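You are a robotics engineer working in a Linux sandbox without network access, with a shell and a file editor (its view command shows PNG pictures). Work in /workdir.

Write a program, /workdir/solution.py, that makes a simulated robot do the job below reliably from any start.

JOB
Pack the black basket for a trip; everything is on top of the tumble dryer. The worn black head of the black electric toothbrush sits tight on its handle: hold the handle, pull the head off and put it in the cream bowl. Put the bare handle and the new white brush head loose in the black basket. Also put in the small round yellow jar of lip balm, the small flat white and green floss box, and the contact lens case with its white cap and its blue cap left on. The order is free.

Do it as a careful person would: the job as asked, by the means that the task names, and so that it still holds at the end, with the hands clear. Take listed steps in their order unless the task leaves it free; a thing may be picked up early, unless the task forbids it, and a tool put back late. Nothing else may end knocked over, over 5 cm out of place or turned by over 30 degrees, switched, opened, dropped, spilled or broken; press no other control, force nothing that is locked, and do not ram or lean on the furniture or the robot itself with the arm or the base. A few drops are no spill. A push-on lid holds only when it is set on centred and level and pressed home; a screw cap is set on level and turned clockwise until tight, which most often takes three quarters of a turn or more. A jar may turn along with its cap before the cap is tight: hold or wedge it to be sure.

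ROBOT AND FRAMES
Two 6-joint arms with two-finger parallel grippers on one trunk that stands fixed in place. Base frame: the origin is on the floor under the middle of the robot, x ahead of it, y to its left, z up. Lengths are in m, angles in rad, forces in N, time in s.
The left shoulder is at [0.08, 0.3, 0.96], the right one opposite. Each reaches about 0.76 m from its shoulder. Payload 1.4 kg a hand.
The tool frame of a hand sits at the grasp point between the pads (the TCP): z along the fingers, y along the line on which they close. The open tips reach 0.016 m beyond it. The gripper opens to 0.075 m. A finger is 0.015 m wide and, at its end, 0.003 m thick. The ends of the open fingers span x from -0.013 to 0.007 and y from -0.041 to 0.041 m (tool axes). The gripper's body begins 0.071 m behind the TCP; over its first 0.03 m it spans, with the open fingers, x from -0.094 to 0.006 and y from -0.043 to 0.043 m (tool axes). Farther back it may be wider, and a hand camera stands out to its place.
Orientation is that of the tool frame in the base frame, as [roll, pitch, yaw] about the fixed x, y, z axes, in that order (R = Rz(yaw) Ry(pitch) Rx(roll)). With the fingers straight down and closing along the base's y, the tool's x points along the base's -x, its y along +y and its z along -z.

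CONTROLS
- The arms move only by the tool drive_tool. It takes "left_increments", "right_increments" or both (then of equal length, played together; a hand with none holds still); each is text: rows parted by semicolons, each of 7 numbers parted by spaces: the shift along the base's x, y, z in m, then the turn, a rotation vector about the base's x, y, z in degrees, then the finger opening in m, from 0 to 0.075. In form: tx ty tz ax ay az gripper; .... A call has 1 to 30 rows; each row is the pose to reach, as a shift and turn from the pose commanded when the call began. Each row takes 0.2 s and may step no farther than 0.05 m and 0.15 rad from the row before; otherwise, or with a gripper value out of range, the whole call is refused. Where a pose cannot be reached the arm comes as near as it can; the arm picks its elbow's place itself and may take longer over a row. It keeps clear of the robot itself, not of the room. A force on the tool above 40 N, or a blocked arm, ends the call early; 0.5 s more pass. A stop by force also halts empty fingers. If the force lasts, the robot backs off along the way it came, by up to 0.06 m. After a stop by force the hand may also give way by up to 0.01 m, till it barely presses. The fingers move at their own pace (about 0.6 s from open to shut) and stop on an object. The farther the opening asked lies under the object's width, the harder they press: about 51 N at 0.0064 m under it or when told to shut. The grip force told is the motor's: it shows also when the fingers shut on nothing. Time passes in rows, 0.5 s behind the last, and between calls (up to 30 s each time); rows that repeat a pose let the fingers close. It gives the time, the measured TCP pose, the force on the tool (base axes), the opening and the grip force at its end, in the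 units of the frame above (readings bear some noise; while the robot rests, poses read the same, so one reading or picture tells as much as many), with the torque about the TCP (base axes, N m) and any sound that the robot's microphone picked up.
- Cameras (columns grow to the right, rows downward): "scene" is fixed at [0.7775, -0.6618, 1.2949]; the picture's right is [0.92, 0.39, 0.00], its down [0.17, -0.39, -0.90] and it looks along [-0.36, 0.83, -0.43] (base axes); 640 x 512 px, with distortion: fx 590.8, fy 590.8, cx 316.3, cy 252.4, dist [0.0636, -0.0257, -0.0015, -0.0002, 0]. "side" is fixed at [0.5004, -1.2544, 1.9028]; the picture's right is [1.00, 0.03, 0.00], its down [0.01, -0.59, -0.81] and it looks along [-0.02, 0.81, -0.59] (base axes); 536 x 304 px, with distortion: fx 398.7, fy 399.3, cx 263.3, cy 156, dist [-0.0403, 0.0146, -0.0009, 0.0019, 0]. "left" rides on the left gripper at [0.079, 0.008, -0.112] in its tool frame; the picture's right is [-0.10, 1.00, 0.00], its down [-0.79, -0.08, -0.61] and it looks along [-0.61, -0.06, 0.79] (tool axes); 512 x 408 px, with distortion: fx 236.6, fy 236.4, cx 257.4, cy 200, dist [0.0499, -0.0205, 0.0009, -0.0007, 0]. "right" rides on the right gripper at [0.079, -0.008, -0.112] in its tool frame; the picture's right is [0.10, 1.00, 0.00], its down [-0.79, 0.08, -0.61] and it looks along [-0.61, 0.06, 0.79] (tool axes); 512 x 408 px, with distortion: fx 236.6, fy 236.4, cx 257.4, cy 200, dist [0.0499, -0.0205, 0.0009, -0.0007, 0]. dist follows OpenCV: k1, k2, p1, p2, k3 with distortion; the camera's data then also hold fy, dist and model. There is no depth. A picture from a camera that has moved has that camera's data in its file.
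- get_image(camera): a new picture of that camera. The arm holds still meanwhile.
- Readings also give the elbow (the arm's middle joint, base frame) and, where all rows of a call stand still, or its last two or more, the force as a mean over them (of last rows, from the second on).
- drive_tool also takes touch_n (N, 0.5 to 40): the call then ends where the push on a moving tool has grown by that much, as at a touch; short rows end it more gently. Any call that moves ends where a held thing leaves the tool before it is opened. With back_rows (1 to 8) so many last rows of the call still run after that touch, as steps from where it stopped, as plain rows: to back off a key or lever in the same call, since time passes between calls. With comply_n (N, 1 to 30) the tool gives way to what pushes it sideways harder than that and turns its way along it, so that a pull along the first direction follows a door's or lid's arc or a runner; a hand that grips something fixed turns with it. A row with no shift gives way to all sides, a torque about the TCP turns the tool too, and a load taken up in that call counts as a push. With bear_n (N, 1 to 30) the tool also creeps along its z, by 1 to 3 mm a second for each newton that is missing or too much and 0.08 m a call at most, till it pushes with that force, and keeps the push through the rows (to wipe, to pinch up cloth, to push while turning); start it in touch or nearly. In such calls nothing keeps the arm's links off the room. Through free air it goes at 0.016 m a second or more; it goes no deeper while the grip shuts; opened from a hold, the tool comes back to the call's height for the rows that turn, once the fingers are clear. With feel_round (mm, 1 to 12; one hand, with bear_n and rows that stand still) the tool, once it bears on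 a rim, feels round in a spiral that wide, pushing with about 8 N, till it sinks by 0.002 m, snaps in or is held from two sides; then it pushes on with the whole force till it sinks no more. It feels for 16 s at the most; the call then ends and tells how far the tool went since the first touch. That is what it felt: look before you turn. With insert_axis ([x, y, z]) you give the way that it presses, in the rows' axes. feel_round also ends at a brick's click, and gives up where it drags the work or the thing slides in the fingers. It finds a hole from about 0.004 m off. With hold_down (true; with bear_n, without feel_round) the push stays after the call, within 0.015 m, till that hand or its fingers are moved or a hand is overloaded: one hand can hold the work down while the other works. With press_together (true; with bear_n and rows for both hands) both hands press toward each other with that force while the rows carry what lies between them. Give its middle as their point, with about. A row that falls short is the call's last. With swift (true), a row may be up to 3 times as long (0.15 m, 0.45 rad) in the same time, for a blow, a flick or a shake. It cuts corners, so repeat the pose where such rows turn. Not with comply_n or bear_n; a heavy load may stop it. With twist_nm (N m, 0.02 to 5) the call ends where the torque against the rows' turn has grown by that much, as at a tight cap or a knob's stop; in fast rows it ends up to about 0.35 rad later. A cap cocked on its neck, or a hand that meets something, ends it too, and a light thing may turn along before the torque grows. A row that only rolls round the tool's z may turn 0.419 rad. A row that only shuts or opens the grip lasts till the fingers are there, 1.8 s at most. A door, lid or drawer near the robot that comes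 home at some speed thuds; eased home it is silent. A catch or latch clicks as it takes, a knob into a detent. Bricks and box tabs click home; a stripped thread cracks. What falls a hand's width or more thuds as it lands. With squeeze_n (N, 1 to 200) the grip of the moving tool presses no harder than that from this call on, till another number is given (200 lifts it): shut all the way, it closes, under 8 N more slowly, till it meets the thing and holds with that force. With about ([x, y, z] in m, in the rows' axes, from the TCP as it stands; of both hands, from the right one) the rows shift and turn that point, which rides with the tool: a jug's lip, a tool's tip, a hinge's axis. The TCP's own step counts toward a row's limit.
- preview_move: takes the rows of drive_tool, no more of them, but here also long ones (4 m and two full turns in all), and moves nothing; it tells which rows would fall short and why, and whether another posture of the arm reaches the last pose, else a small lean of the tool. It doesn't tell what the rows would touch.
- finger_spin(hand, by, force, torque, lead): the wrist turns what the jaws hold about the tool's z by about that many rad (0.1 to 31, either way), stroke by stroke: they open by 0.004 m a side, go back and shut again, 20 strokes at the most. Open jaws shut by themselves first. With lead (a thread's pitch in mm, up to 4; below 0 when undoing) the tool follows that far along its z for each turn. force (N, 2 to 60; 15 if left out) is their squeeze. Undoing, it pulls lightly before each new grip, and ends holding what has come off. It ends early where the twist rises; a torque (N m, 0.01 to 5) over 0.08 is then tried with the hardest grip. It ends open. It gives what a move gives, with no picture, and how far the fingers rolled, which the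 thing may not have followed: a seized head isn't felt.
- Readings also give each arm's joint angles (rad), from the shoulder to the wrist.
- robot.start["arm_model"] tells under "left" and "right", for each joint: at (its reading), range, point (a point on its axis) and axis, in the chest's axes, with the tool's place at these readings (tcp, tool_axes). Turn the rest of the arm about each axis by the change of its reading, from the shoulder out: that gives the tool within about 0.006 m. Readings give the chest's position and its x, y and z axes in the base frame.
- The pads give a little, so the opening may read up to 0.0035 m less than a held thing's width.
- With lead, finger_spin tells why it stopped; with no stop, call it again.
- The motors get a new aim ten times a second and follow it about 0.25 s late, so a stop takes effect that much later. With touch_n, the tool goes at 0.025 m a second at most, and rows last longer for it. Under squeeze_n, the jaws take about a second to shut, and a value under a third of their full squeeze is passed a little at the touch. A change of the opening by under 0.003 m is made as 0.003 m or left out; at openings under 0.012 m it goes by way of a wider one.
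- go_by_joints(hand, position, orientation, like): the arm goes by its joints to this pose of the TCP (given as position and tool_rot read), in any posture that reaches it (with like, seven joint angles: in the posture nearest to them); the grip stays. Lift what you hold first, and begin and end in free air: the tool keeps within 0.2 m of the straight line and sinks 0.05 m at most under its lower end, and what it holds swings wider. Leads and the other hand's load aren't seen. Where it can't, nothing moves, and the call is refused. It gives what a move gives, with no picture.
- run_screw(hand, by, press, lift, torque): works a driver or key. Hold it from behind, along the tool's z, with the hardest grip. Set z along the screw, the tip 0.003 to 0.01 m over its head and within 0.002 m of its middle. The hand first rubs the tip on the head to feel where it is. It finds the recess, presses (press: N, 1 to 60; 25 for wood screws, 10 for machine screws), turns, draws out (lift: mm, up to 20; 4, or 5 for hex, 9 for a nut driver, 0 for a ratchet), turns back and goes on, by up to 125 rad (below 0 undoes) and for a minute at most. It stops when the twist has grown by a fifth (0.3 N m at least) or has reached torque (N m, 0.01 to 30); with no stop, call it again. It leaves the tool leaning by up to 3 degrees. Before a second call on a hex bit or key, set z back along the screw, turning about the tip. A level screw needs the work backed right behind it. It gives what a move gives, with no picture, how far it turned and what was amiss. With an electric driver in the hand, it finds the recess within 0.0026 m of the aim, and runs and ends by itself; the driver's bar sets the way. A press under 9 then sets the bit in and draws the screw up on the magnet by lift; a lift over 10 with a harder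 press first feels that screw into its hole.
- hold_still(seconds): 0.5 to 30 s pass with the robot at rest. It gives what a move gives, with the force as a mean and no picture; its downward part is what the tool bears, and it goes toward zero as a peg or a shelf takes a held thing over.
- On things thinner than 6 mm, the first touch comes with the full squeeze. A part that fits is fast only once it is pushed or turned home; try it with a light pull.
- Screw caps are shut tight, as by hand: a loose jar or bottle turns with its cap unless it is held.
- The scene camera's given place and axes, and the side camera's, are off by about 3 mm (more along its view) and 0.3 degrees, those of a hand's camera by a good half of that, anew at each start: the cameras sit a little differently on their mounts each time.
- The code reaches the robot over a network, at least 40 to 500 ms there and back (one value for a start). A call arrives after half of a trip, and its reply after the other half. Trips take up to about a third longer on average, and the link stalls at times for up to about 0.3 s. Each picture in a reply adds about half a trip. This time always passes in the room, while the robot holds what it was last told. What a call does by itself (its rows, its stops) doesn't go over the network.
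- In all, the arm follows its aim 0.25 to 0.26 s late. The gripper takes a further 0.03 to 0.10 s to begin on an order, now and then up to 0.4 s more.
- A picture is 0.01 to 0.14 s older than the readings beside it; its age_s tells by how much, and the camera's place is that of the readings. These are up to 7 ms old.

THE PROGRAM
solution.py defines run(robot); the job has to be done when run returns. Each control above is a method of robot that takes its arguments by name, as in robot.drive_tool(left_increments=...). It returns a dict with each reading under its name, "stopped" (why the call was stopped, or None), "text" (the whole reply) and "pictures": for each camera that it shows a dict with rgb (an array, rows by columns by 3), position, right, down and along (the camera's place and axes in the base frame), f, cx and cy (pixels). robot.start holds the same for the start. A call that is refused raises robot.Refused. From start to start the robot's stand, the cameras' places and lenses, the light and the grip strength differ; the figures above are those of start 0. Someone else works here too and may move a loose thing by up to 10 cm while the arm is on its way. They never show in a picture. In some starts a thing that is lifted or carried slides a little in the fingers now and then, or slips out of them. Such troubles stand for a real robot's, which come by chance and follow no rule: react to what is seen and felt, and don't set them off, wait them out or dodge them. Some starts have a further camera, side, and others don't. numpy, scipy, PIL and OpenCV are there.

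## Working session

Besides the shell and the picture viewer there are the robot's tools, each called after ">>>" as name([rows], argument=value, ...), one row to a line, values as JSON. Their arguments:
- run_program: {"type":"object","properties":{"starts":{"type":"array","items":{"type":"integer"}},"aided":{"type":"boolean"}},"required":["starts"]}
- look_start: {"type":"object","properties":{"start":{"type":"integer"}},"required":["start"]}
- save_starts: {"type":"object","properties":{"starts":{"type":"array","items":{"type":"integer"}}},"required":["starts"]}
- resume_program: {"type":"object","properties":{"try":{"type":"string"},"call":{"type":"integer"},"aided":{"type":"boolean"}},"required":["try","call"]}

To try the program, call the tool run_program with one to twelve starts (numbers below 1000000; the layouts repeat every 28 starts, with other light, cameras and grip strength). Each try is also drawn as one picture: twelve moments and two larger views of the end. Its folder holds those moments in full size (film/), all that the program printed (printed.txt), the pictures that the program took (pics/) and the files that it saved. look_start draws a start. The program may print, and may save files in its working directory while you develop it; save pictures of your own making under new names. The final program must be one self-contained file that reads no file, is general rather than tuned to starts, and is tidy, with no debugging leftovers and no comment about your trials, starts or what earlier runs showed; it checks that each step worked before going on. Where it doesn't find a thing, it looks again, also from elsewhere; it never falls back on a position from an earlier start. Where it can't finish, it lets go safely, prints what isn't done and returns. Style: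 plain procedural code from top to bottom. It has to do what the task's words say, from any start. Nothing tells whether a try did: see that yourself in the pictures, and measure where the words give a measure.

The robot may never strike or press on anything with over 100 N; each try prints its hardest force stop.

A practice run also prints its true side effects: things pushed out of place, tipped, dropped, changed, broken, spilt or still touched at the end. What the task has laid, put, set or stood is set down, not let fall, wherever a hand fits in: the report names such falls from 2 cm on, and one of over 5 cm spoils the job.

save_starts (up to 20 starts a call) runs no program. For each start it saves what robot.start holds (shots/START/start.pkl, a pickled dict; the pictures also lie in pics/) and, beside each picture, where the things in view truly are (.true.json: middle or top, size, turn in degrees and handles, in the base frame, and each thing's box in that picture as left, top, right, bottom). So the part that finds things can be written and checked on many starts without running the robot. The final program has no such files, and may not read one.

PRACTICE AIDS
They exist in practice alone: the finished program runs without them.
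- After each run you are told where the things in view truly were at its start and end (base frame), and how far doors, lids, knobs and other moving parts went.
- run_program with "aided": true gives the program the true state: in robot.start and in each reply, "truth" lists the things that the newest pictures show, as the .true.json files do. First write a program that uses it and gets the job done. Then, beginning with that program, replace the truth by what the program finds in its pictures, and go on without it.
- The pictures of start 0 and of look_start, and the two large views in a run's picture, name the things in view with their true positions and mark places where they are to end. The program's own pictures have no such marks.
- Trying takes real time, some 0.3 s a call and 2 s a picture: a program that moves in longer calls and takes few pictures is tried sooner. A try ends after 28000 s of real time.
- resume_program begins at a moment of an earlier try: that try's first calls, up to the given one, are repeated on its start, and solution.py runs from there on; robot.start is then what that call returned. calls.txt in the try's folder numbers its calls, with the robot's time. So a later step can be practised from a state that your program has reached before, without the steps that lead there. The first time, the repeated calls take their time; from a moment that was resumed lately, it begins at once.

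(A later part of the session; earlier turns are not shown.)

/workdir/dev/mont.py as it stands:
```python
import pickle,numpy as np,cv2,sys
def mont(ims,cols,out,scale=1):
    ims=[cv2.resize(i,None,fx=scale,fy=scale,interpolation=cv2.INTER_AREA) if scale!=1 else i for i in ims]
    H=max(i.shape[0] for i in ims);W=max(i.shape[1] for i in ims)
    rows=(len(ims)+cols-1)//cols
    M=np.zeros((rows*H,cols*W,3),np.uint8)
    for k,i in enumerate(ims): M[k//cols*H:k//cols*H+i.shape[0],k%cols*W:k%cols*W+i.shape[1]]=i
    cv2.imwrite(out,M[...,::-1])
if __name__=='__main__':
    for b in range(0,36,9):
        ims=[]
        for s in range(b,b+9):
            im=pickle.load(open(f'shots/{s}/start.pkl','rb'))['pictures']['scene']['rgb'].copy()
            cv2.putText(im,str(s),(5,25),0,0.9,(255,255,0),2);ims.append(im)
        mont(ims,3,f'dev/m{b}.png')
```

```bash
cd /workdir && grep -n "" runs/058_start127/log.txt | sed -n 20,75p | cut -c1-200; cat src/4_plans.py
```

```text
20:[22 t39] peek left  |baske 11,-3,-0 |bowl 11,1
21:[23 t42] gap 0.0416 19.2
22:[23 t42] plan floss left [-0.0223,-0.0048,0.0022] [-56.,23.,8.,6.] 0.0268
23:[23 t42] travel left 24 margin 0.0020 top 1.005
24:[26 t51] look left  |baske 10,-1,0 |mug 19,-12 ||held floss 11,3,8 y-1 t14/13 foot0.947
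25:[32 t59] placed False <-0.023,0.004,0.034|-90,24,8> miss [-0.0005,0.0004,-0.0078] [0.9, -0.8, 5.9] 0.0217
26:[33 t59] peek left  |baske 10,-0,0 |bowl 11,1 ||held floss 12,3,7 y-0 t10/9 foot0.854
27:[40 t67] peek left  |baske 10,-0,0 |bowl 11,1
28:[40 t67] pick lip balm -0.0165 -inf
29:[40 t67] travel left 20 margin 0.0020 top 1.02
30:[41 t72] grasp lip balm right <0.598,-0.138,0.867|62,38,2>
31:[41 t72] travel right 17 margin 0.0020 top 1.017
32:[43 t77] look right  |baske 11,-0,-0 |mug 13,1 |lip b 10,0 |lens  10,-1,-0 |new h 6,3,-12
33:[46 t81] down True 0.0013 miss [-0.0006,0.0013,-0.0011] [-15.5, -3.9, 1.3] press 0.0123
34:[48 t82] peek right  |baske 11,-0,-0 |bowl 11,1
35:[49 t85] gap 0.0352 18.3
36:[49 t85] plan lip balm right [0.0428,0.0118,0.002] [57.,34.,-12.,16.] 0.0345
37:[49 t85] travel right 17 margin 0.0020 top 1.013
38:[51 t91] look right  |baske 11,-0,-0 ||held lip b 8,-1,4 y94 t26/25 foot0.953
39:[57 t99] placed True <0.043,0.011,0.031|87,34,-13> miss [-0.0011,-0.0015,-0.0043] [1.6, 0.0, 2.4] 0.0123
40:[58 t99] peek right  |baske 11,-0,-0 |bowl 11,1 ||held lip b 10,1,4 y92 t15/13 foot0.852
41:[65 t107] peek right  |baske 12,-1,-0 |bowl 11,1
42:[65 t107] pick lens case -0.0142 -inf
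43:[65 t107] grasp lens case right <0.507,-0.141,0.866|-0,19,0>
44:[65 t107] travel right 20 margin 0.0020 top 0.9931
45:[68 t115] look right  |baske 12,-2,-0 |lens  7,-4,-0 |new h 9,-1,-14
46:[71 t119] down True 0.0009 miss [-0.0006,0.0007,-0.001] [-7.9, -2.7, 1.9] press 0.0105
47:[73 t120] peek right  |baske 12,-2,-0 |bowl 11,1
48:[74 t123] gap 0.0275 18.5
49:[74 t123] plan lens case right [0.0075,-0.001,0.0161] [55.,24.,-12.,3.] 0.0273
50:[74 t123] travel right 22 margin 0.0012 top 0.9903
51:[75 t123] STOP row 10 (right hand): the held thing left the tool; the commanded
52:[75 t123] HEARD heard: thud, thud, thud
53:[76 t130] LOST lens case <0.506,-0.136,0.992|8,19,-0>
54:[76 t130] travel right 7 margin 0.0020 top 0.9934
55:[78 t132] look right  |baske 12,-2,-0 |new h 10,-2,-13
56:[78 t132] travel right 10 margin 0.0020 top 1.04
57:[80 t136] look right  |baske 13,-1,-0
58:[80 t136] travel right 8 margin 0.0020 top 1.043
59:[82 t139] look right  |baske 13,-0,-0 |mug 16,1 |new h 12,2,-12
60:[82 t139] travel right 10 margin 0.0020 top 1.01
61:[84 t142] look right  |baske 13,-0,-0 |mug 18,-2 |new h 13,-0,-12
62:[84 t142] travel right 10 margin 0.0020 top 1.04
63:[86 t146] look right  |baske 14,-0,-0
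64:[86 t146] travel right 11 margin 0.0020 top 1.042
65:[88 t149] look right  |baske 14,0,0
66:[88 t149] travel right 11 margin 0.0020 top 1.002
67:[90 t153] look right  |baske 13,1,0 |mug 21,-0 |bowl 17,7 |new h 16,2,-12
68:[90 t153] travel right 12 margin 0.0020 top 1.02
69:[92 t157] look right  |baske 14,0,0
70:[92 t157] travel right 14 margin 0.0020 top 1.02
71:[94 t161] look right  |baske 14,1,0 |new h 12,1,-12
72:[94 t161] travel right 15 margin 0.0020 top 1.02
73:[95 t166] travel left 7 margin 0.0020 top 1.04
74:[97 t168] look left  |baske 14,-1,0 |bowl 13,2
75:[97 t168] travel left 8 margin 0.0020 top 1.042
# ---------------------------------------------------------------- planning

def middle_of(name):
    return np.array([THINGS[name].get("middle", 0), 0, THINGS[name]["size"][3] / 2])


def finger_tips(gap):
    return np.array(combinations([-0.008, 0.007], [-gap / 2, gap / 2], [0.016])).T


def open_for(width):
    return min(width + 0.026, FULL_OPEN)


def release_gap(hand):
    return max(finger_gap(hand) + 0.008, 0.018)


def grasp_on(name, option, yaw, pitch, roll, aside=0.0):
    """Tool poses, in a resting thing's frame, that have the finger tips on the top at both sides of it."""
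    axes = turn("z", option[1] * DEG + yaw) @ shift(0, aside) @ pointing(0.0, pitch, roll)
    height = -(axes[..., 2, :3] @ finger_tips(open_for(option[3])).T).min(-1)
    middle = middle_of(name)[2]
    return shift(option[0], 0, middle) @ axes @ shift(0, 0, (height - middle) / axes[..., 2, 2])


def hover_over(grasp):
    return grasp @ shift(0, 0, -0.055)


def grasp_merit(hand, grasps, width, things):
    """How well grasps, and the ways to them, suit the arm and keep clear of other things."""
    poses = np.array([grasps, grasps @ shift(0, 0, -0.028), hover_over(grasps)])
    room = inverse(hand, poses[::2])[1].min(0)
    free = np.zeros(len(grasps))
    usable = room > min(-0.05, np.median(room))
    free[usable] = clearance(poses[:, usable], hand_points(open_for(width)), things).min(0)
    return -(0.1 * shortfall(room, 0.15) + shortfall(room, 0.1) + shortfall(free, 0.02) + 8 * shortfall(free, 0.004))


def grips_for(hand, name):
    """The grips that let this hand go on with the thing."""
    grips = THINGS[name]["grips"]
    if name == "toothbrush":
        return [option for option in grips if option[1] == PULL_GRIPS[hand][1]]
    vessel = state["places"][GOALS[name][0]]
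    over = shift(*vessel[:2, 3], top() + 0.05) @ pointing(bearing(hand, vessel), 40 * DEG)
    return grips if inverse(hand, over)[1] > 0 else []


def plan_grasp(hand, name, option):
    """The merit and the tool's pose, in the thing's frame, of the best grasp with one of its grips."""
    _, _, leeway, width, best_pitch = option

    def merit(yaw, pitch, roll, aside):
        grasps = state["places"][name] @ grasp_on(name, option, yaw, pitch, roll, aside)
        return (grasp_merit(hand, grasps, width, obstacles(name)) - 0.3 * width
                - 0.05 * (pitch - best_pitch * DEG) ** 2 - 0.06 * np.abs(roll) - 2 * np.abs(aside))

    values, value = best_of(merit, [-leeway * DEG, -30 * DEG, -15 * DEG, -0.008],
                            [leeway * DEG, 40 * DEG, 15 * DEG, 0.008], 90, 7)
    return value, grasp_on(name, option, *values)


def best_grasp(name, options):
    """Of pairs of a hand and a grip, the best one's merit, grasp, width and hand."""
    plans = [(*plan_grasp(hand, name, option), option[3], hand) for hand, option in options]
    return max(plans, key=lambda plan: plan[0], default=(-np.inf, None, None, None))


def way_into(hand, vessel, poses, lean, back):
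    """The poses from over a vessel's rim down to these; the hand leans out more, and stands back, at the top."""
    rim = top() + THINGS[vessel]["size"][3]
    points = np.concatenate([finger_tips(finger_gap(hand)), load_points(hand)])
    rise = shortfall(lowest(leaned_out(hand, poses, lean), points) + top(), rim + 0.018)
    way = bearing(hand, poses)
    return np.array([shift(-share * back * np.cos(way), -share * back * np.sin(way), share * rise)
                     @ leaned_out(hand, poses, share * lean) for share in (1, 0.7, 0.45, 0.2, 0)])


def contents(vessel):
    return {name: pose for name, pose in state["packed"].items() if GOALS[name][0] == vessel}


def settled(name, pose):
    """Where a thing let go at this pose in its vessel comes to lie: on the floor or on what is there."""
    x, y, _ = moved(pose, middle_of(name)[None])[0]
    poses = shift(x, y, span(FLOOR, 0.05, 0.002)) @ turn("z", heading(pose))
    free = clearance(poses, np.concatenate([thing_points(name), [middle_of(name)]]), contents(GOALS[name][0]))
    return poses[np.argmax(free > -0.004)]


def plan_placing(hand, vessel):
    """The poses, in the vessel's frame, of the way that sets the hand's load down best in it."""
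    name, pose_in_hand = state["held"][hand]
    place = state["places"][vessel]
    length, width, _, _, taper = THINGS[vessel]["size"]
    load, fingers = load_points(hand), hand_points(release_gap(hand))
    centre = moved(pose_in_hand, middle_of(name)[None])[0]
    packed = {other: place @ pose for other, pose in contents(vessel).items()}
    aim = np.array(GOALS[name][1:])
    # A brush head is too long for the bowl's floor, so it goes in one end first; the light bowl needs more room.
    bed, margin, slope = (0.025, 0.014, 0.25) if vessel == "bowl" else (FLOOR, 0.008, 0)

    def ways(x, y, height, yaw, pitch, roll, lean, back):
        axes = pointing(bearing(hand, place) + yaw, pitch, roll) @ shift(*-centre)
        poses = shift(*(place @ shift(x, y, 0))[..., :3, 3].T) @ axes
        poses = shift(0, 0, FLOOR + height - lowest(poses, load)) @ poses
        return way_into(hand, vessel, poses, lean, back)

    def merit(*values):
        poses = ways(*values)
        room = inverse(hand, poses[::2])[1].min(0)
        rest = poses[-1] @ pose_in_hand
        fall = moved(poses[-1], centre[None])[:, 0, 2] - top() - bed - middle_of(name)[2]
        tilt = np.arccos(np.clip(rest[:, 2, 2], -1, 1)) if name in COLOURED else np.abs(np.arcsin(rest[:, 2, 0]))
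        cost = (fall + 2 * shortfall(0.014, fall)
                + 0.02 * tilt + 0.3 * shortfall(0.45, tilt) + 0.15 * shortfall(tilt, slope)
                + 0.04 * shortfall(room, 0.15) + shortfall(room, 0.03)
                + 0.4 * np.linalg.norm(np.transpose(values[:2]) - aim, axis=1)
                + 0.03 * shortfall(1.15, np.abs(values[3])) + 0.005 * values[6]
                + 8 * shortfall(distance_to(vessel, place, moved(poses[-1], load), "inside").min(1), 0.002)
                + 8 * shortfall(clearance(poses[-1], fingers[::6], {vessel: place}, "hollow"), 0.002))
        hopeful = cost < np.percentile(cost, 40)
        poses = poses[:, hopeful]
        free = np.minimum(clearance(poses, fingers, obstacles(), "hollow"),
                          clearance(poses, load, obstacles(), "hollow") + 0.003).min(0)
        free = np.minimum(free, lowest(poses[-1], fingers) - FLOOR + 0.008)
        loose = clearance(poses[-2:], np.concatenate([load, fingers]), packed).min(0)
        cost[hopeful] += (3 * shortfall(free, margin) + 8 * shortfall(free, 0.004)
                          + shortfall(loose, 0.004) + 4 * shortfall(loose, 0))
        return np.where(hopeful, -cost, -1 - cost)

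    reach = np.array([length, width]) - taper - WALL - THINGS[name]["size"][1]
    low = np.r_[-reach, 0.002, np.array([-115, -10, -35, 0]) * DEG, 0]
    high = np.r_[reach, 0.036, np.array([115, 45, 35, 25]) * DEG, 0.035]
    values = best_of(merit, low, high, 750, 10)[0]
    log("plan", name, hand, values[:3], (values[3:7] / DEG).round(), values[7])  #D
    return inv(place) @ ways(*values[:, None])[:, 0]


def room_to_roll(name, places, things):
    """The merit of places on the top: a thing there has room at both its sides and is far from the edges."""
    lane = np.array([places @ shift(0, aside) for aside in (-0.07, -0.035, 0, 0.035, 0.07)])
    cramp = shortfall(clearance(lane, thing_points(name), things), FAR)
    return -2 * cramp[2] - cramp.mean(0) - shortfall(over_top(moved(lane, thing_points(name))), 0.015).max(-1).mean(0)


def plan_rest(hand):
    """A free place on the top where the hand can lay its load down, without lifting it over something."""
    name, pose = state["held"][hand]
    now = tool_pose(hand) @ pose

    def merit(x, y, spin):
        places = on_top(x, y, heading(now) + spin)
        halfway = on_top((x + now[0, 3]) / 2, (y + now[1, 3]) / 2, heading(now) + spin / 2)
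        return (grasp_merit(hand, places @ inv(pose), finger_gap(hand), obstacles())
                + room_to_roll(name, places, obstacles())
                - shortfall(clearance(halfway, thing_points(name), obstacles()), 0.01)
                - 0.15 * np.hypot(x - now[0, 3], y - now[1, 3]) - 0.002 * np.abs(spin))

    near, far = state["known top"]
    x, y, spin = best_of(merit, np.r_[near, -np.pi], np.r_[far, np.pi])[0]
    return on_top(x, y, heading(now) + spin)


def rolled(angle):
    """Turns the toothbrush's frame about its long axis."""
    return shift(0, 0, HANDLE_AXIS) @ turn("x", angle) @ shift(0, 0, -HANDLE_AXIS)


def plan_handover(giver):
    """Where to hold the toothbrush up, and the other hand's grasp in its frame, a third of a turn round it."""
    taker = other_hand(giver)
    along, way, _, _, pitch = grips_for(taker, "toothbrush")[0]
    from_above = shift(along, 0, HANDLE_AXIS) @ pointing(way * DEG, pitch * DEG)
    grasps = {giver: inv(state["held"][giver][1]), taker: rolled((way / 90 - 1) * 115 * DEG) @ from_above}

    def place(x, y, height, yaw, roll):
        return shift(0, 0, height) @ on_top(x, y, yaw) @ rolled(roll)

    def merit(*values):
        places = place(*values)
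        cost = 0.2 * values[2] + 0.3 * shortfall(drop_margin("toothbrush", places[:, :3, 3]), 0.04)
        bodies = [(places, thing_points("toothbrush"))]
        for hand, grasp in grasps.items():
            poses = np.array([places @ grasp, places @ hover_over(grasp)])
            room = inverse(hand, poses)[1].min(0)
            cost += 0.1 * shortfall(room, 0.25) + shortfall(room, 0.05)
            bodies += [(pose, hand_points(FULL_OPEN)) for pose in poses]
        hopeful = cost < np.percentile(cost, 25)
        for poses, points in bodies:
            sunk = shift(0, 0, -0.015) @ poses[hopeful]
            cost[hopeful] += 3 * shortfall(np.minimum(clearance(sunk, points, obstacles()), lowest(sunk, points)), FAR)
        return np.where(hopeful, -cost, -1 - cost)

    near, far = state["known top"]
    values = best_of(merit, np.r_[near, 0.05, np.array([-150, -130]) * DEG],
                     np.r_[far, 0.22, np.array([0, 130]) * DEG], 900, 10)[0]
    log("handover plan", values[:3], (values[3:] / DEG).round())  #D
    return place(*values), grasps[taker]


def plan_pull(carrier):
    """Where to lay the toothbrush, each hand's grasp in its frame and each hand's signed share of the pull."""
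    things = obstacles()
    near, far = state["known top"]
    bodies = {"left": moved(shift(HEAD_ON_HANDLE), thing_points("worn head")), "right": thing_points("handle")}

    def plan(x, y, yaw, share, left_pitch, right_pitch, roll):
        grasps = {"left": grasp_on("toothbrush", PULL_GRIPS["left"], 0.0, left_pitch, 0.0),
                  "right": grasp_on("toothbrush", PULL_GRIPS["right"], 0.0, right_pitch, roll)}
        return on_top(x, y, yaw), grasps, {"left": -share, "right": 1 - share}

    def merit(*values):
        places, grasps, shares = plan(*values)
        free = clearance(places, thing_points("toothbrush"), things)
        cost = (shortfall(free, 0.025) + 8 * shortfall(free, 0.01) + 0.06 * np.abs(values[6])
                + 0.5 * shortfall(over_top(places[:, :3, 3]), 0.04)
                + 0.5 * shortfall(0.3, np.linalg.norm(places[:, :2, 3] - things["bowl"][:2, 3], axis=1)))
        strokes = {hand: np.array([places @ shift(part * PULL * shares[hand], 0, 0.015) for part in (0, 0.3, 0.6, 1)])
                   for hand in HANDS}
        for hand, pitch in zip(HANDS, values[4:6]):
            inside = over_top(moved(strokes[hand], bodies[hand]).mean(-2))
            cost += (0.05 * (pitch - PULL_GRIPS[hand][4] * DEG) ** 2 + 0.5 * shortfall(inside, 0.01).mean(0)
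                     + 0.2 * shortfall(inverse(hand, strokes[hand] @ grasps[hand])[1].min(0), 0.15))
        hopeful = cost < np.percentile(cost, 25)
        for hand in HANDS:
            grasp, stroke, width = grasps[hand][hopeful], strokes[hand][:, hopeful], PULL_GRIPS[hand][3]
            free = np.minimum(clearance(stroke @ grasp, hand_points(width), things),
                              clearance(stroke, bodies[hand], things)).min(0)
            cost[hopeful] += (shortfall(free, 0.025) + 8 * shortfall(free, 0.018)
                              - grasp_merit(hand, places[hopeful] @ grasp, width + 0.015, things))
        spacing = apart(inv(grasps["left"][hopeful]) @ grasps["right"][hopeful], hand_points(0.04), hand_points(0.03))
        cost[hopeful] += (shortfall(spacing, 0.03) + 8 * shortfall(spacing, 0.015)
                          - grasp_merit(carrier, places[hopeful] @ inv(state["held"][carrier][1]), 0.027, things))
        return np.where(hopeful, -cost, -1 - cost)

    values = best_of(merit, np.r_[near - 0.01, -0.75 * np.pi, 0, np.array([15, 10, -10]) * DEG],
                     np.r_[far, 0, 1, np.array([40, 40, 10]) * DEG], 1500, 10)[0]
    log("pull plan", values[:2], (values[[2, 4, 5, 6]] / DEG).round(), values[3])  #D
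    return plan(*values)
```

```bash
cd /workdir && cat src/3_motion.py
```

```text
# ---------------------------------------------------------------- keeping clear

def shell(layers, spacing):
    """Points on a body whose layers are given as z, lowest x, highest x, lowest y and highest y."""
    points = []
    for lower, upper in zip(layers, layers[1:]):
        for z, x0, x1, y0, y1 in np.linspace(lower, upper, int((lower[0] - upper[0]) / spacing) + 2):
            corners = np.array([(x0, y0, z), (x1, y0, z), (x1, y1, z), (x0, y1, z), (x0, y0, z)])
            for start, end in zip(corners, corners[1:]):
                points.append(np.linspace(start, end, int(np.linalg.norm(end - start) / spacing) + 1, endpoint=False))
    return np.unique(np.concatenate(points).round(5), axis=0)


FINGER = shell([(0.016, -0.008, 0.007, 0, 0.003), (-0.05, -0.07, 0.008, 0, 0.025),
                (-0.071, -0.08, 0.008, 0, 0.025)], 0.011)
HOUSING = np.concatenate([
    shell([(-0.071, -0.094, 0.006, -0.043, 0.043), (-0.1, -0.094, 0.006, -0.043, 0.043)], 0.016),
    shell([(-0.13, -0.11, 0.0, -0.05, 0.05), (-0.23, -0.11, 0.0, -0.05, 0.05)], 0.04),
    shell([(-0.105, 0.0, 0.06, -0.008, 0.008), (-0.12, 0.0, 0.06, -0.008, 0.008)], 0.017),
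    shell([(-0.098, 0.06, 0.1, -0.022, 0.022), (-0.135, 0.06, 0.1, -0.022, 0.022)], 0.015)])


def hand_points(gap):
    finger = FINGER + [0, gap / 2, 0]
    return np.concatenate([finger, finger * [1, -1, 1], HOUSING])


def thing_points(name):
    """Points on the box round a thing, with its rounded corners."""
    length, width, corner, height, _ = THINGS[name]["size"]
    ring = slab(length, width, corner, 0, THINGS[name].get("middle", 0))[::3]
    ring = np.concatenate([np.linspace(start, end, int(np.linalg.norm(end - start) / 0.015) + 1, endpoint=False)
                           for start, end in zip(ring, np.roll(ring, -1, 0))])
    return np.concatenate([ring, ring + [0, 0, height]])


def distance_to(name, pose, points, kind="solid"):
    """How far points are from a thing: as a "solid", from a "hollow" vessel's walls or from their "inside" alone."""
    length, width, corner, height, taper = THINGS[name]["size"]
    x, y, z = np.moveaxis(moved(inv(pose).astype(np.float32), points), -1, 0)
    x, y = np.abs(x - THINGS[name].get("middle", 0)) - length + corner, np.abs(y) - width + corner
    side = np.hypot(np.maximum(x, 0), np.maximum(y, 0)) + np.minimum(np.maximum(x, y), 0) - corner
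    if taper:
        inner = -side - WALL - taper * np.clip(1 - z / height, 0, 1)
        side = dict(solid=side - 0.004, hollow=np.maximum(side - 0.004, inner), inside=inner)[kind]
    return np.hypot(np.maximum(side, 0), np.maximum(z - height, 0)) + np.minimum(np.maximum(side, z - height), 0)


def clearance(poses, points, things, kind="solid"):
    """For each pose, how far the points that ride on it stay from these things (FAR at the most)."""
    cloud = moved(poses.astype(np.float32), points.astype(np.float32))
    least = np.full(cloud.shape[:-1], FAR, np.float32)
    for name, pose in things.items():
        box = moved(pose, thing_points(name))
        low, high = box.min(0) - FAR, box.max(0) + FAR
        near = cloud[..., 2] < high[2]
        for axis in (0, 1):
            near &= (cloud[..., axis] > low[axis]) & (cloud[..., axis] < high[axis])
        least[near] = np.minimum(least[near], distance_to(name, pose, cloud[near], kind))
    return least.min(-1)


def apart(poses, points, others):
    """For each pose, how far the points that ride on it stay from other points (2 FAR at the most)."""
    return np.minimum(cKDTree(others).query(moved(poses, points), distance_upper_bound=2 * FAR)[0].min(-1), 2 * FAR)


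def lowest(poses, points):
    """For each pose, how high the lowest of its points is over the top."""
    return (poses[..., 2, :3] @ points.T).min(-1) + poses[..., 2, 3] - top()


def over_top(points):
    """How far points lie inside the part of the top that things were seen to stand on."""
    near, far = state["known top"]
    return np.minimum(points[..., :2] - near, far - points[..., :2]).min(-1)


def drop_margin(name, points):
    """How far a carried thing at these points is from falling where it could not be fetched back."""
    inside = over_top(points) + 0.015
    if name not in ("worn head", "toothbrush"):
        return inside
    local = np.abs(moved(inv(state["places"]["basket"]), points))[..., :2]
    return np.minimum(inside, (local - THINGS["basket"]["size"][:2]).max(-1) - 0.01)


def obstacles(*apart_from):
    return {name: pose for name, pose in state["places"].items() if name not in apart_from}


def load_points(hand):
    """Points of what the hand holds, in the tool's frame."""
    if hand not in state["held"]:
        return np.zeros((0, 3))
    name, pose = state["held"][hand]
    return moved(pose, thing_points(name))


def other_hand(hand):
    return HANDS[hand == "left"]


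def body_of(hand):
    """Points of a hand and its load, where they are now."""
    return moved(tool_pose(hand), np.concatenate([hand_points(finger_gap(hand)), load_points(hand)]))


def best_of(merit, low, high, count=300, rounds=7):
    """The values between low and high with the highest merit, and that merit, by ever closer sampling."""
    random = np.random.default_rng(0)
    low, high = np.array(low, float), np.array(high, float)
    values = random.uniform(low, high, (6 * count, len(low)))
    merits = merit(*values.T)
    for width in 0.16 * 0.68 ** np.arange(rounds):
        kept = np.argsort(-merits)[:count // 15]
        fresh = values[random.choice(kept, count)] + width * (high - low) * random.normal(size=(count, len(low)))
        fresh = np.clip(fresh, low, high)
        values, merits = np.concatenate([values[kept], fresh]), np.r_[merits[kept], merit(*fresh.T)]
    return values[merits.argmax()], merits.max()


def shortfall(value, wanted):
    return np.maximum(wanted - value, 0)


# ---------------------------------------------------------------- moving

def bearing(hand, poses):
    """The direction from the shoulder to these poses."""
    shoulder = moved(state["chest"], np.array(state["arms"][hand]["point"][:1]))[0]
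    return np.arctan2(poses[..., 1, 3] - shoulder[1], poses[..., 0, 3] - shoulder[0])


def leaned_out(hand, poses, angles):
    """The poses with the fingers turned away from the shoulder by these angles."""
    way = bearing(hand, poses)
    zero = np.zeros(np.broadcast(way, angles).shape)
    return displaced(poses, np.stack([zero, zero, zero, angles * np.sin(way), -angles * np.cos(way), zero], -1))


def within_reach(hand, poses):
    """The poses, leaned out just as far as the arm needs it, and the room that it then has."""
    options = leaned_out(hand, poses[:, None], span(0, 50, 1.5) * DEG)
    room = inverse(hand, options)[1]
    choice = np.minimum(room, 0).argmax(1)
    return options[np.arange(len(poses)), choice], room[np.arange(len(poses)), choice]


def between(start, end, step):
    """Poses from start (left out) to end, a row apart."""
    change = difference(start, end)
    count = int(max(np.linalg.norm(change[:3]) / step, np.linalg.norm(change[3:]) / ROW_TURN)) + 1
    return list(displaced(start, np.outer(np.arange(1, count + 1) / count, change)))


def as_read(hand, pose):
    """What the arm reads when its tool truly is at this pose."""
    return inv(correction(hand, inverse(hand, pose)[0] - joint_errors(hand), joint_errors(hand))) @ pose


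def play(rows, **options):
    """Drives the hands through lists of commanded poses; tells whether they got to the end."""
    count = max(map(len, rows.values()))
    for first in range(0, count, 24):
        batch = {hand: [poses[min(row, len(poses) - 1)] for row in range(first, min(first + 24, count))]
                 for hand, poses in rows.items()}
        for hand, poses in batch.items():
            poses[:1] = between(state["commanded"][hand], poses[0], LONG_STEP)
            changes = [difference(state["commanded"][hand], pose) / np.repeat([1, DEG], 3) for pose in poses]
            options[hand + "_increments"] = "; ".join(
                " ".join(f"{value:.5f}" for value in (*change, state["gaps"][hand])) for change in changes)
        state["reading"] = state["robot"].drive_tool(**options)
        stopped = bool(state["reading"]["stopped"])
        cut_short = stopped or "out of reach" in state["reading"]["text"]
        for hand, poses in batch.items():
            state["commanded"][hand] = read_pose(hand) if cut_short else poses[-1]
            miss = difference(state["commanded"][hand], poses[-1])
            stopped = stopped or np.linalg.norm(miss[:3]) > 0.025 or np.linalg.norm(miss[3:]) > 0.25
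        if stopped:
            return False
    return True


def follow(hand, path, step=ROW_STEP, **options):
    """Moves a hand through true poses."""
    rows = [state["commanded"][hand]]
    for pose in path:
        rows += between(rows[-1], as_read(hand, pose), step)
    return play({hand: rows[1:]}, **options)


def nudge(hand, change, step=ROW_STEP, **options):
    """Shifts and turns the commanded pose of a hand."""
    start = state["commanded"][hand]
    return play({hand: between(start, displaced(start, change), step)}, **options)


def pressing(hand):
    """How far under the hand its command lies."""
    return read_pose(hand)[2, 3] - state["commanded"][hand][2, 3]


def approach(hand, path):
    """Goes from pose to pose, making up for the soft joints each time; tells whether nothing was in the way."""
    for pose in path:
        miss = difference(read_pose(hand), as_read(hand, pose))
        if np.linalg.norm(miss[:3]) > 0.0015 and not (nudge(hand, miss, 0.012) and pressing(hand) < BLOCKED):
            return False
    return True


def set_gap(hand, gap, **options):
    state["gaps"][hand] = float(np.clip(gap, 0, FULL_OPEN))
    return play({hand: [state["commanded"][hand]] * 2}, **options)


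def leeway(path, values, wanted):
    """How far the values along a path stay over the wanted one; near its ends, those of the ends will do."""
    to_ends = np.linalg.norm(path[:, None, :2, 3] - path[[0, -1], :2, 3], axis=-1)
    return (values - np.minimum(wanted, (values[[0, -1]] - 0.003 + 0.4 * to_ends).min(1))).min()


def route(hand, goal):
    """The lowest and straightest way to the goal, up, across and down, that keeps clear; or else the clearest.

    The way is aimed higher by as much as the hand will sink under its load.
    """
    lift = shift(0, 0, THINGS[state["held"][hand][0]].get("sag", 0.003) if hand in state["held"] else 0)
    start, goal = lift @ tool_pose(hand), lift @ goal
    ends = inverse(hand, np.array([start, goal]))[0]
    count = max(len(between(start, goal, ROW_STEP)) + 1, int(np.abs(ends[1] - ends[0]).max() / ROW_TURN) + 2)
    across = forward(hand, np.linspace(*ends, count))
    across[:, :3, 3] = np.linspace(start[:3, 3], goal[:3, 3], count)
    arc = np.sin(np.linspace(0, np.pi, count))
    load, others = load_points(hand), body_of(other_hand(hand))
    points = np.concatenate([hand_points(max(finger_gap(hand), state["gaps"][hand])), load])
    bends = span(-0.09, 0.09, 0.045) if len(load) else [0]
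    options = np.transpose(combinations(span(min(start[2, 3], goal[2, 3]), top() + 0.25, 0.015), bends, bends))
    best, best_margin = None, -np.inf
    for level, x, y in sorted(options, key=lambda option: option[0] + 0.6 * np.hypot(*option[1:])):
        raised = shift(x * arc, y * arc, shortfall(across[:, 2, 3], level)) @ across
        path = np.array([start] + between(start, raised[0], 0.02) + list(raised) + between(raised[-1], goal, 0.02))
        path, room = within_reach(hand, path)
        sunk = inv(lift) @ path
        free = np.minimum(clearance(sunk, points, obstacles()), lowest(sunk, points) + 0.005)
        free = np.minimum(free, apart(sunk, points[::3], others) - 0.005)
        margin = min(leeway(path, free, BERTH), room.min() / 5 + 0.01)
        if len(load):
            inside = drop_margin(state["held"][hand][0], moved(path, load).mean(1))
            margin = min(margin, 0.2 * leeway(path, inside, 0))
        if margin > best_margin:
            best, best_margin = path[1:], margin
        if margin >= 0:
            break
    return best, best_margin


def note_loss(hand):
    """From now on the hand's load counts as lying somewhere on the top."""
    name, pose = state["held"].pop(hand)
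    state["resting"].append(name)
    state["lost"][name] = tool_pose(hand) @ pose
    log("LOST", name, tool_pose(hand))  #D


def gripping(hand):
    """Whether the fingers are still shut on what they last took."""
    return state["gaps"][hand] == 0 and finger_gap(hand) > state["widths"][hand] / 2


def holds(hand):
    """Whether the hand has a load that has not slipped out."""
    if hand in state["held"] and finger_gap(hand) < state["widths"][hand] / 2:
        note_loss(hand)
    return hand in state["held"]


def travel(hand, goal):
    """Takes a hand to a pose in free air; tells whether it got there with all that it held.

    A hand that is held up on its way goes back to where it started.
    """
    loaded, start = holds(hand), tool_pose(hand)
    path, margin = route(hand, goal)
    log("travel", hand, len(path), "margin", margin, "top", path[:, 2, 3].max())  #D
    if margin < -0.022:
        return False
    arrived = follow(hand, path, LONG_STEP)
    if not arrived:
        set_gap(hand, state["gaps"][hand])
    if holds(hand) != loaded:
        return False
    if not arrived:
        reached = np.linalg.norm(path[:, :3, 3] - tool_pose(hand)[:3, 3], axis=1).argmin()
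        follow(hand, [*path[:reached][::-1], start])
    return arrived
```

View /workdir/runs/058_start127/film.png

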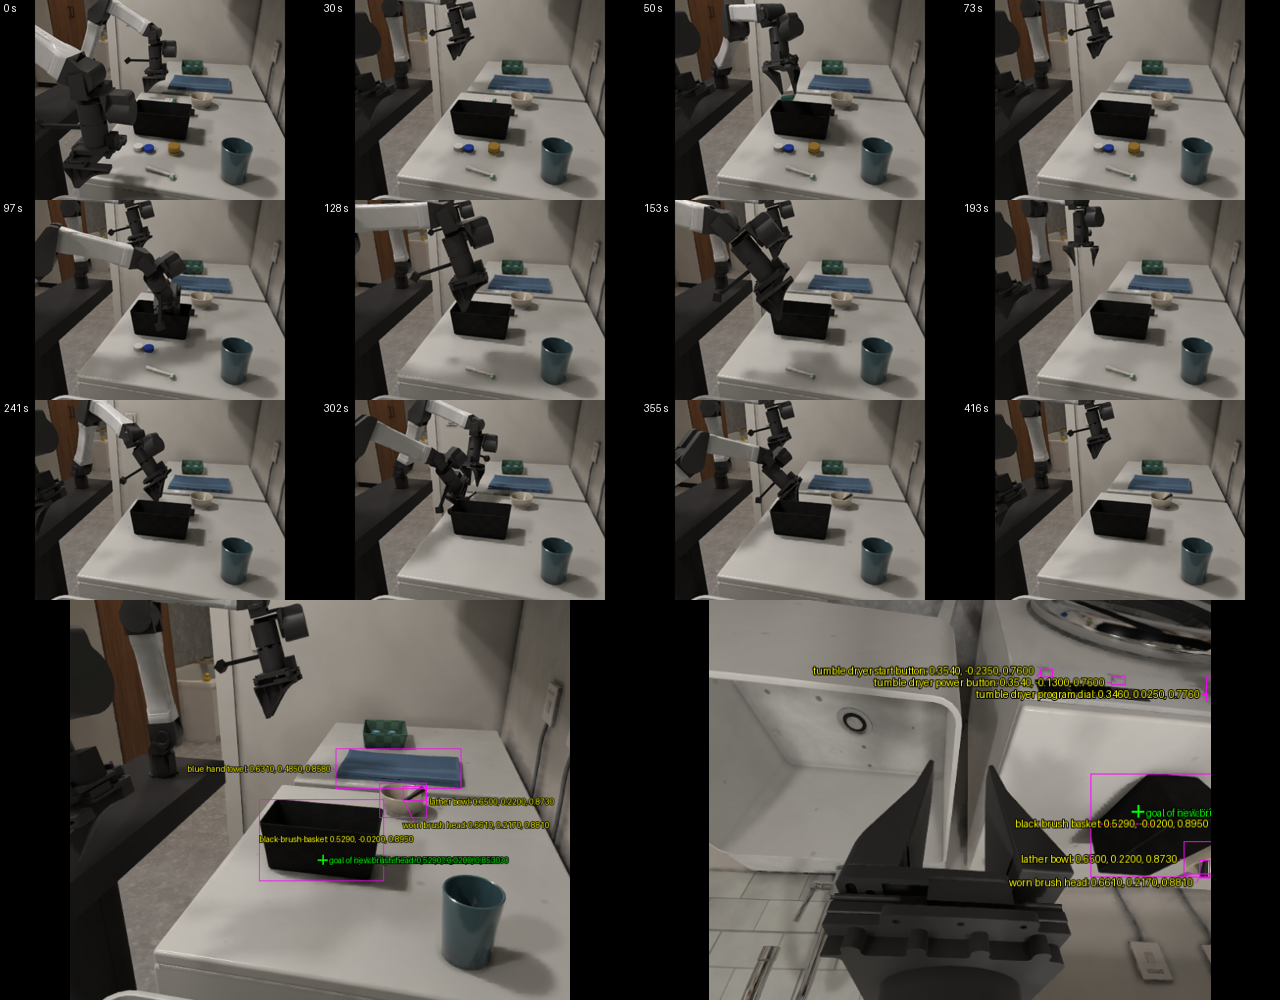

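```bash
cd /workdir && ls runs/058_start127/pics | head -80 | tr '\n' ' '; echo; cat dev/fin2.py; sed -n 70,82p runs/058_start127/calls.txt | cut -c1-260; cat runs/058_start127/printed.txt | tail -20 | cut -c1-300
```

```text
000_left.json 000_left.png 000_right.json 000_right.png 000_scene.json 000_scene.png 000_side.json 000_side.png 003_left.json 003_left.png 006_left.json 006_left.png 008_left.json 008_left.png 012_right.json 012_right.png 015_right.json 015_right.png 017_right.json 017_right.png 021_left.json 021_left.png 027_left.json 027_left.png 033_left.json 033_left.png 041_left.json 041_left.png 050_left.json 050_left.png 054_right.json 054_right.png 060_right.json 060_right.png 065_right.json 065_right.png 073_right.json 073_right.png 081_right.json 081_right.png 085_right.json 085_right.png 091_right.json 091_right.png 097_right.json 097_right.png 100_right.json 100_right.png 102_right.json 102_right.png 104_right.json 104_right.png 107_right.json 107_right.png 109_right.json 109_right.png 111_right.json 111_right.png 114_right.json 114_right.png 116_right.json 116_right.png 120_left.json 120_left.png 123_left.json 123_left.png 125_left.json 125_left.png 127_left.json 127_left.png 130_left.json 130_left.png 132_left.json 132_left.png 134_left.json 134_left.png 137_left.json 137_left.png 140_right.json 140_right.png 
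import sys,glob,cv2,numpy as np
from mont import mont
ims=[]
run=sys.argv[1]
fs=sorted(glob.glob(f'/workdir/runs/{run}/pics/*.png'))
for i in sys.argv[2:]:
    f=fs[int(i)]
    im=cv2.imread(f)[...,::-1];im=(255*(im/255.)**0.5).astype(np.uint8).copy()
    cv2.putText(im,run+' '+f.split('/')[-1][:-4],(4,16),0,.5,(255,255,0),1);ims.append(im)
mont(ims,3,'/workdir/dev/v.png')
70 118.0 s drive_tool
71 119.2 s drive_tool
72 120.2 s drive_tool
73 120.4 s get_image
74 123.2 s drive_tool
75 128.4 s drive_tool
76 129.6 s drive_tool
77 132.2 s drive_tool
78 132.5 s get_image
79 135.6 s drive_tool
80 135.9 s get_image
81 138.7 s drive_tool
82 138.9 s get_image
Not done: the lens case is not known to be in the basket.
```

```bash
cd /workdir && grep -H "LOST" runs/0[45]*/log.txt | cut -c1-140 | tail -50
```

```text
runs/049_start105/log.txt:[25 t44] LOST toothbrush <0.464,0.163,0.932|-10,25,-13>
runs/049_start108/log.txt:[25 t44] LOST toothbrush <0.470,0.185,0.944|-6,28,-12>
runs/051_start106/log.txt:[100 t144] LOST new head <0.441,-0.120,0.981|-11,19,-1>
runs/051_start108/log.txt:[77 t122] LOST lens case <0.506,-0.140,0.974|1,18,6>
runs/056_start126/log.txt:[163 t252] LOST worn head <0.390,0.278,0.946|-81,17,-7>
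runs/056_start134/log.txt:[184 t264] LOST handle <0.424,-0.086,0.938|76,15,-1>
runs/058_start108/log.txt:[75 t123] LOST lens case <0.505,-0.141,0.996|1,16,9>
runs/058_start127/log.txt:[76 t130] LOST lens case <0.506,-0.136,0.992|8,19,-0>
runs/058_start134/log.txt:[124 t178] LOST toothbrush <0.459,0.228,0.955|1,34,0>
runs/058_start135/log.txt:[74 t116] LOST lens case <0.447,-0.098,0.947|0,19,0>
```

```bash
cd /workdir/dev && python - <<'E'
import glob,cv2,numpy as np
from mont import mont
ims=[]
for n in ['091_right','097_right','100_right','102_right','104_right','107_right','109_right','111_right','114_right']:
    f=f'/workdir/runs/058_start127/pics/{n}.png'
    im=cv2.imread(f)[...,::-1].copy()
    cv2.putText(im,n,(4,16),0,.5,(255,255,0),1);ims.append(im)
mont(ims,3,'/workdir/dev/v.png')
E
```

```text
(no output)
```

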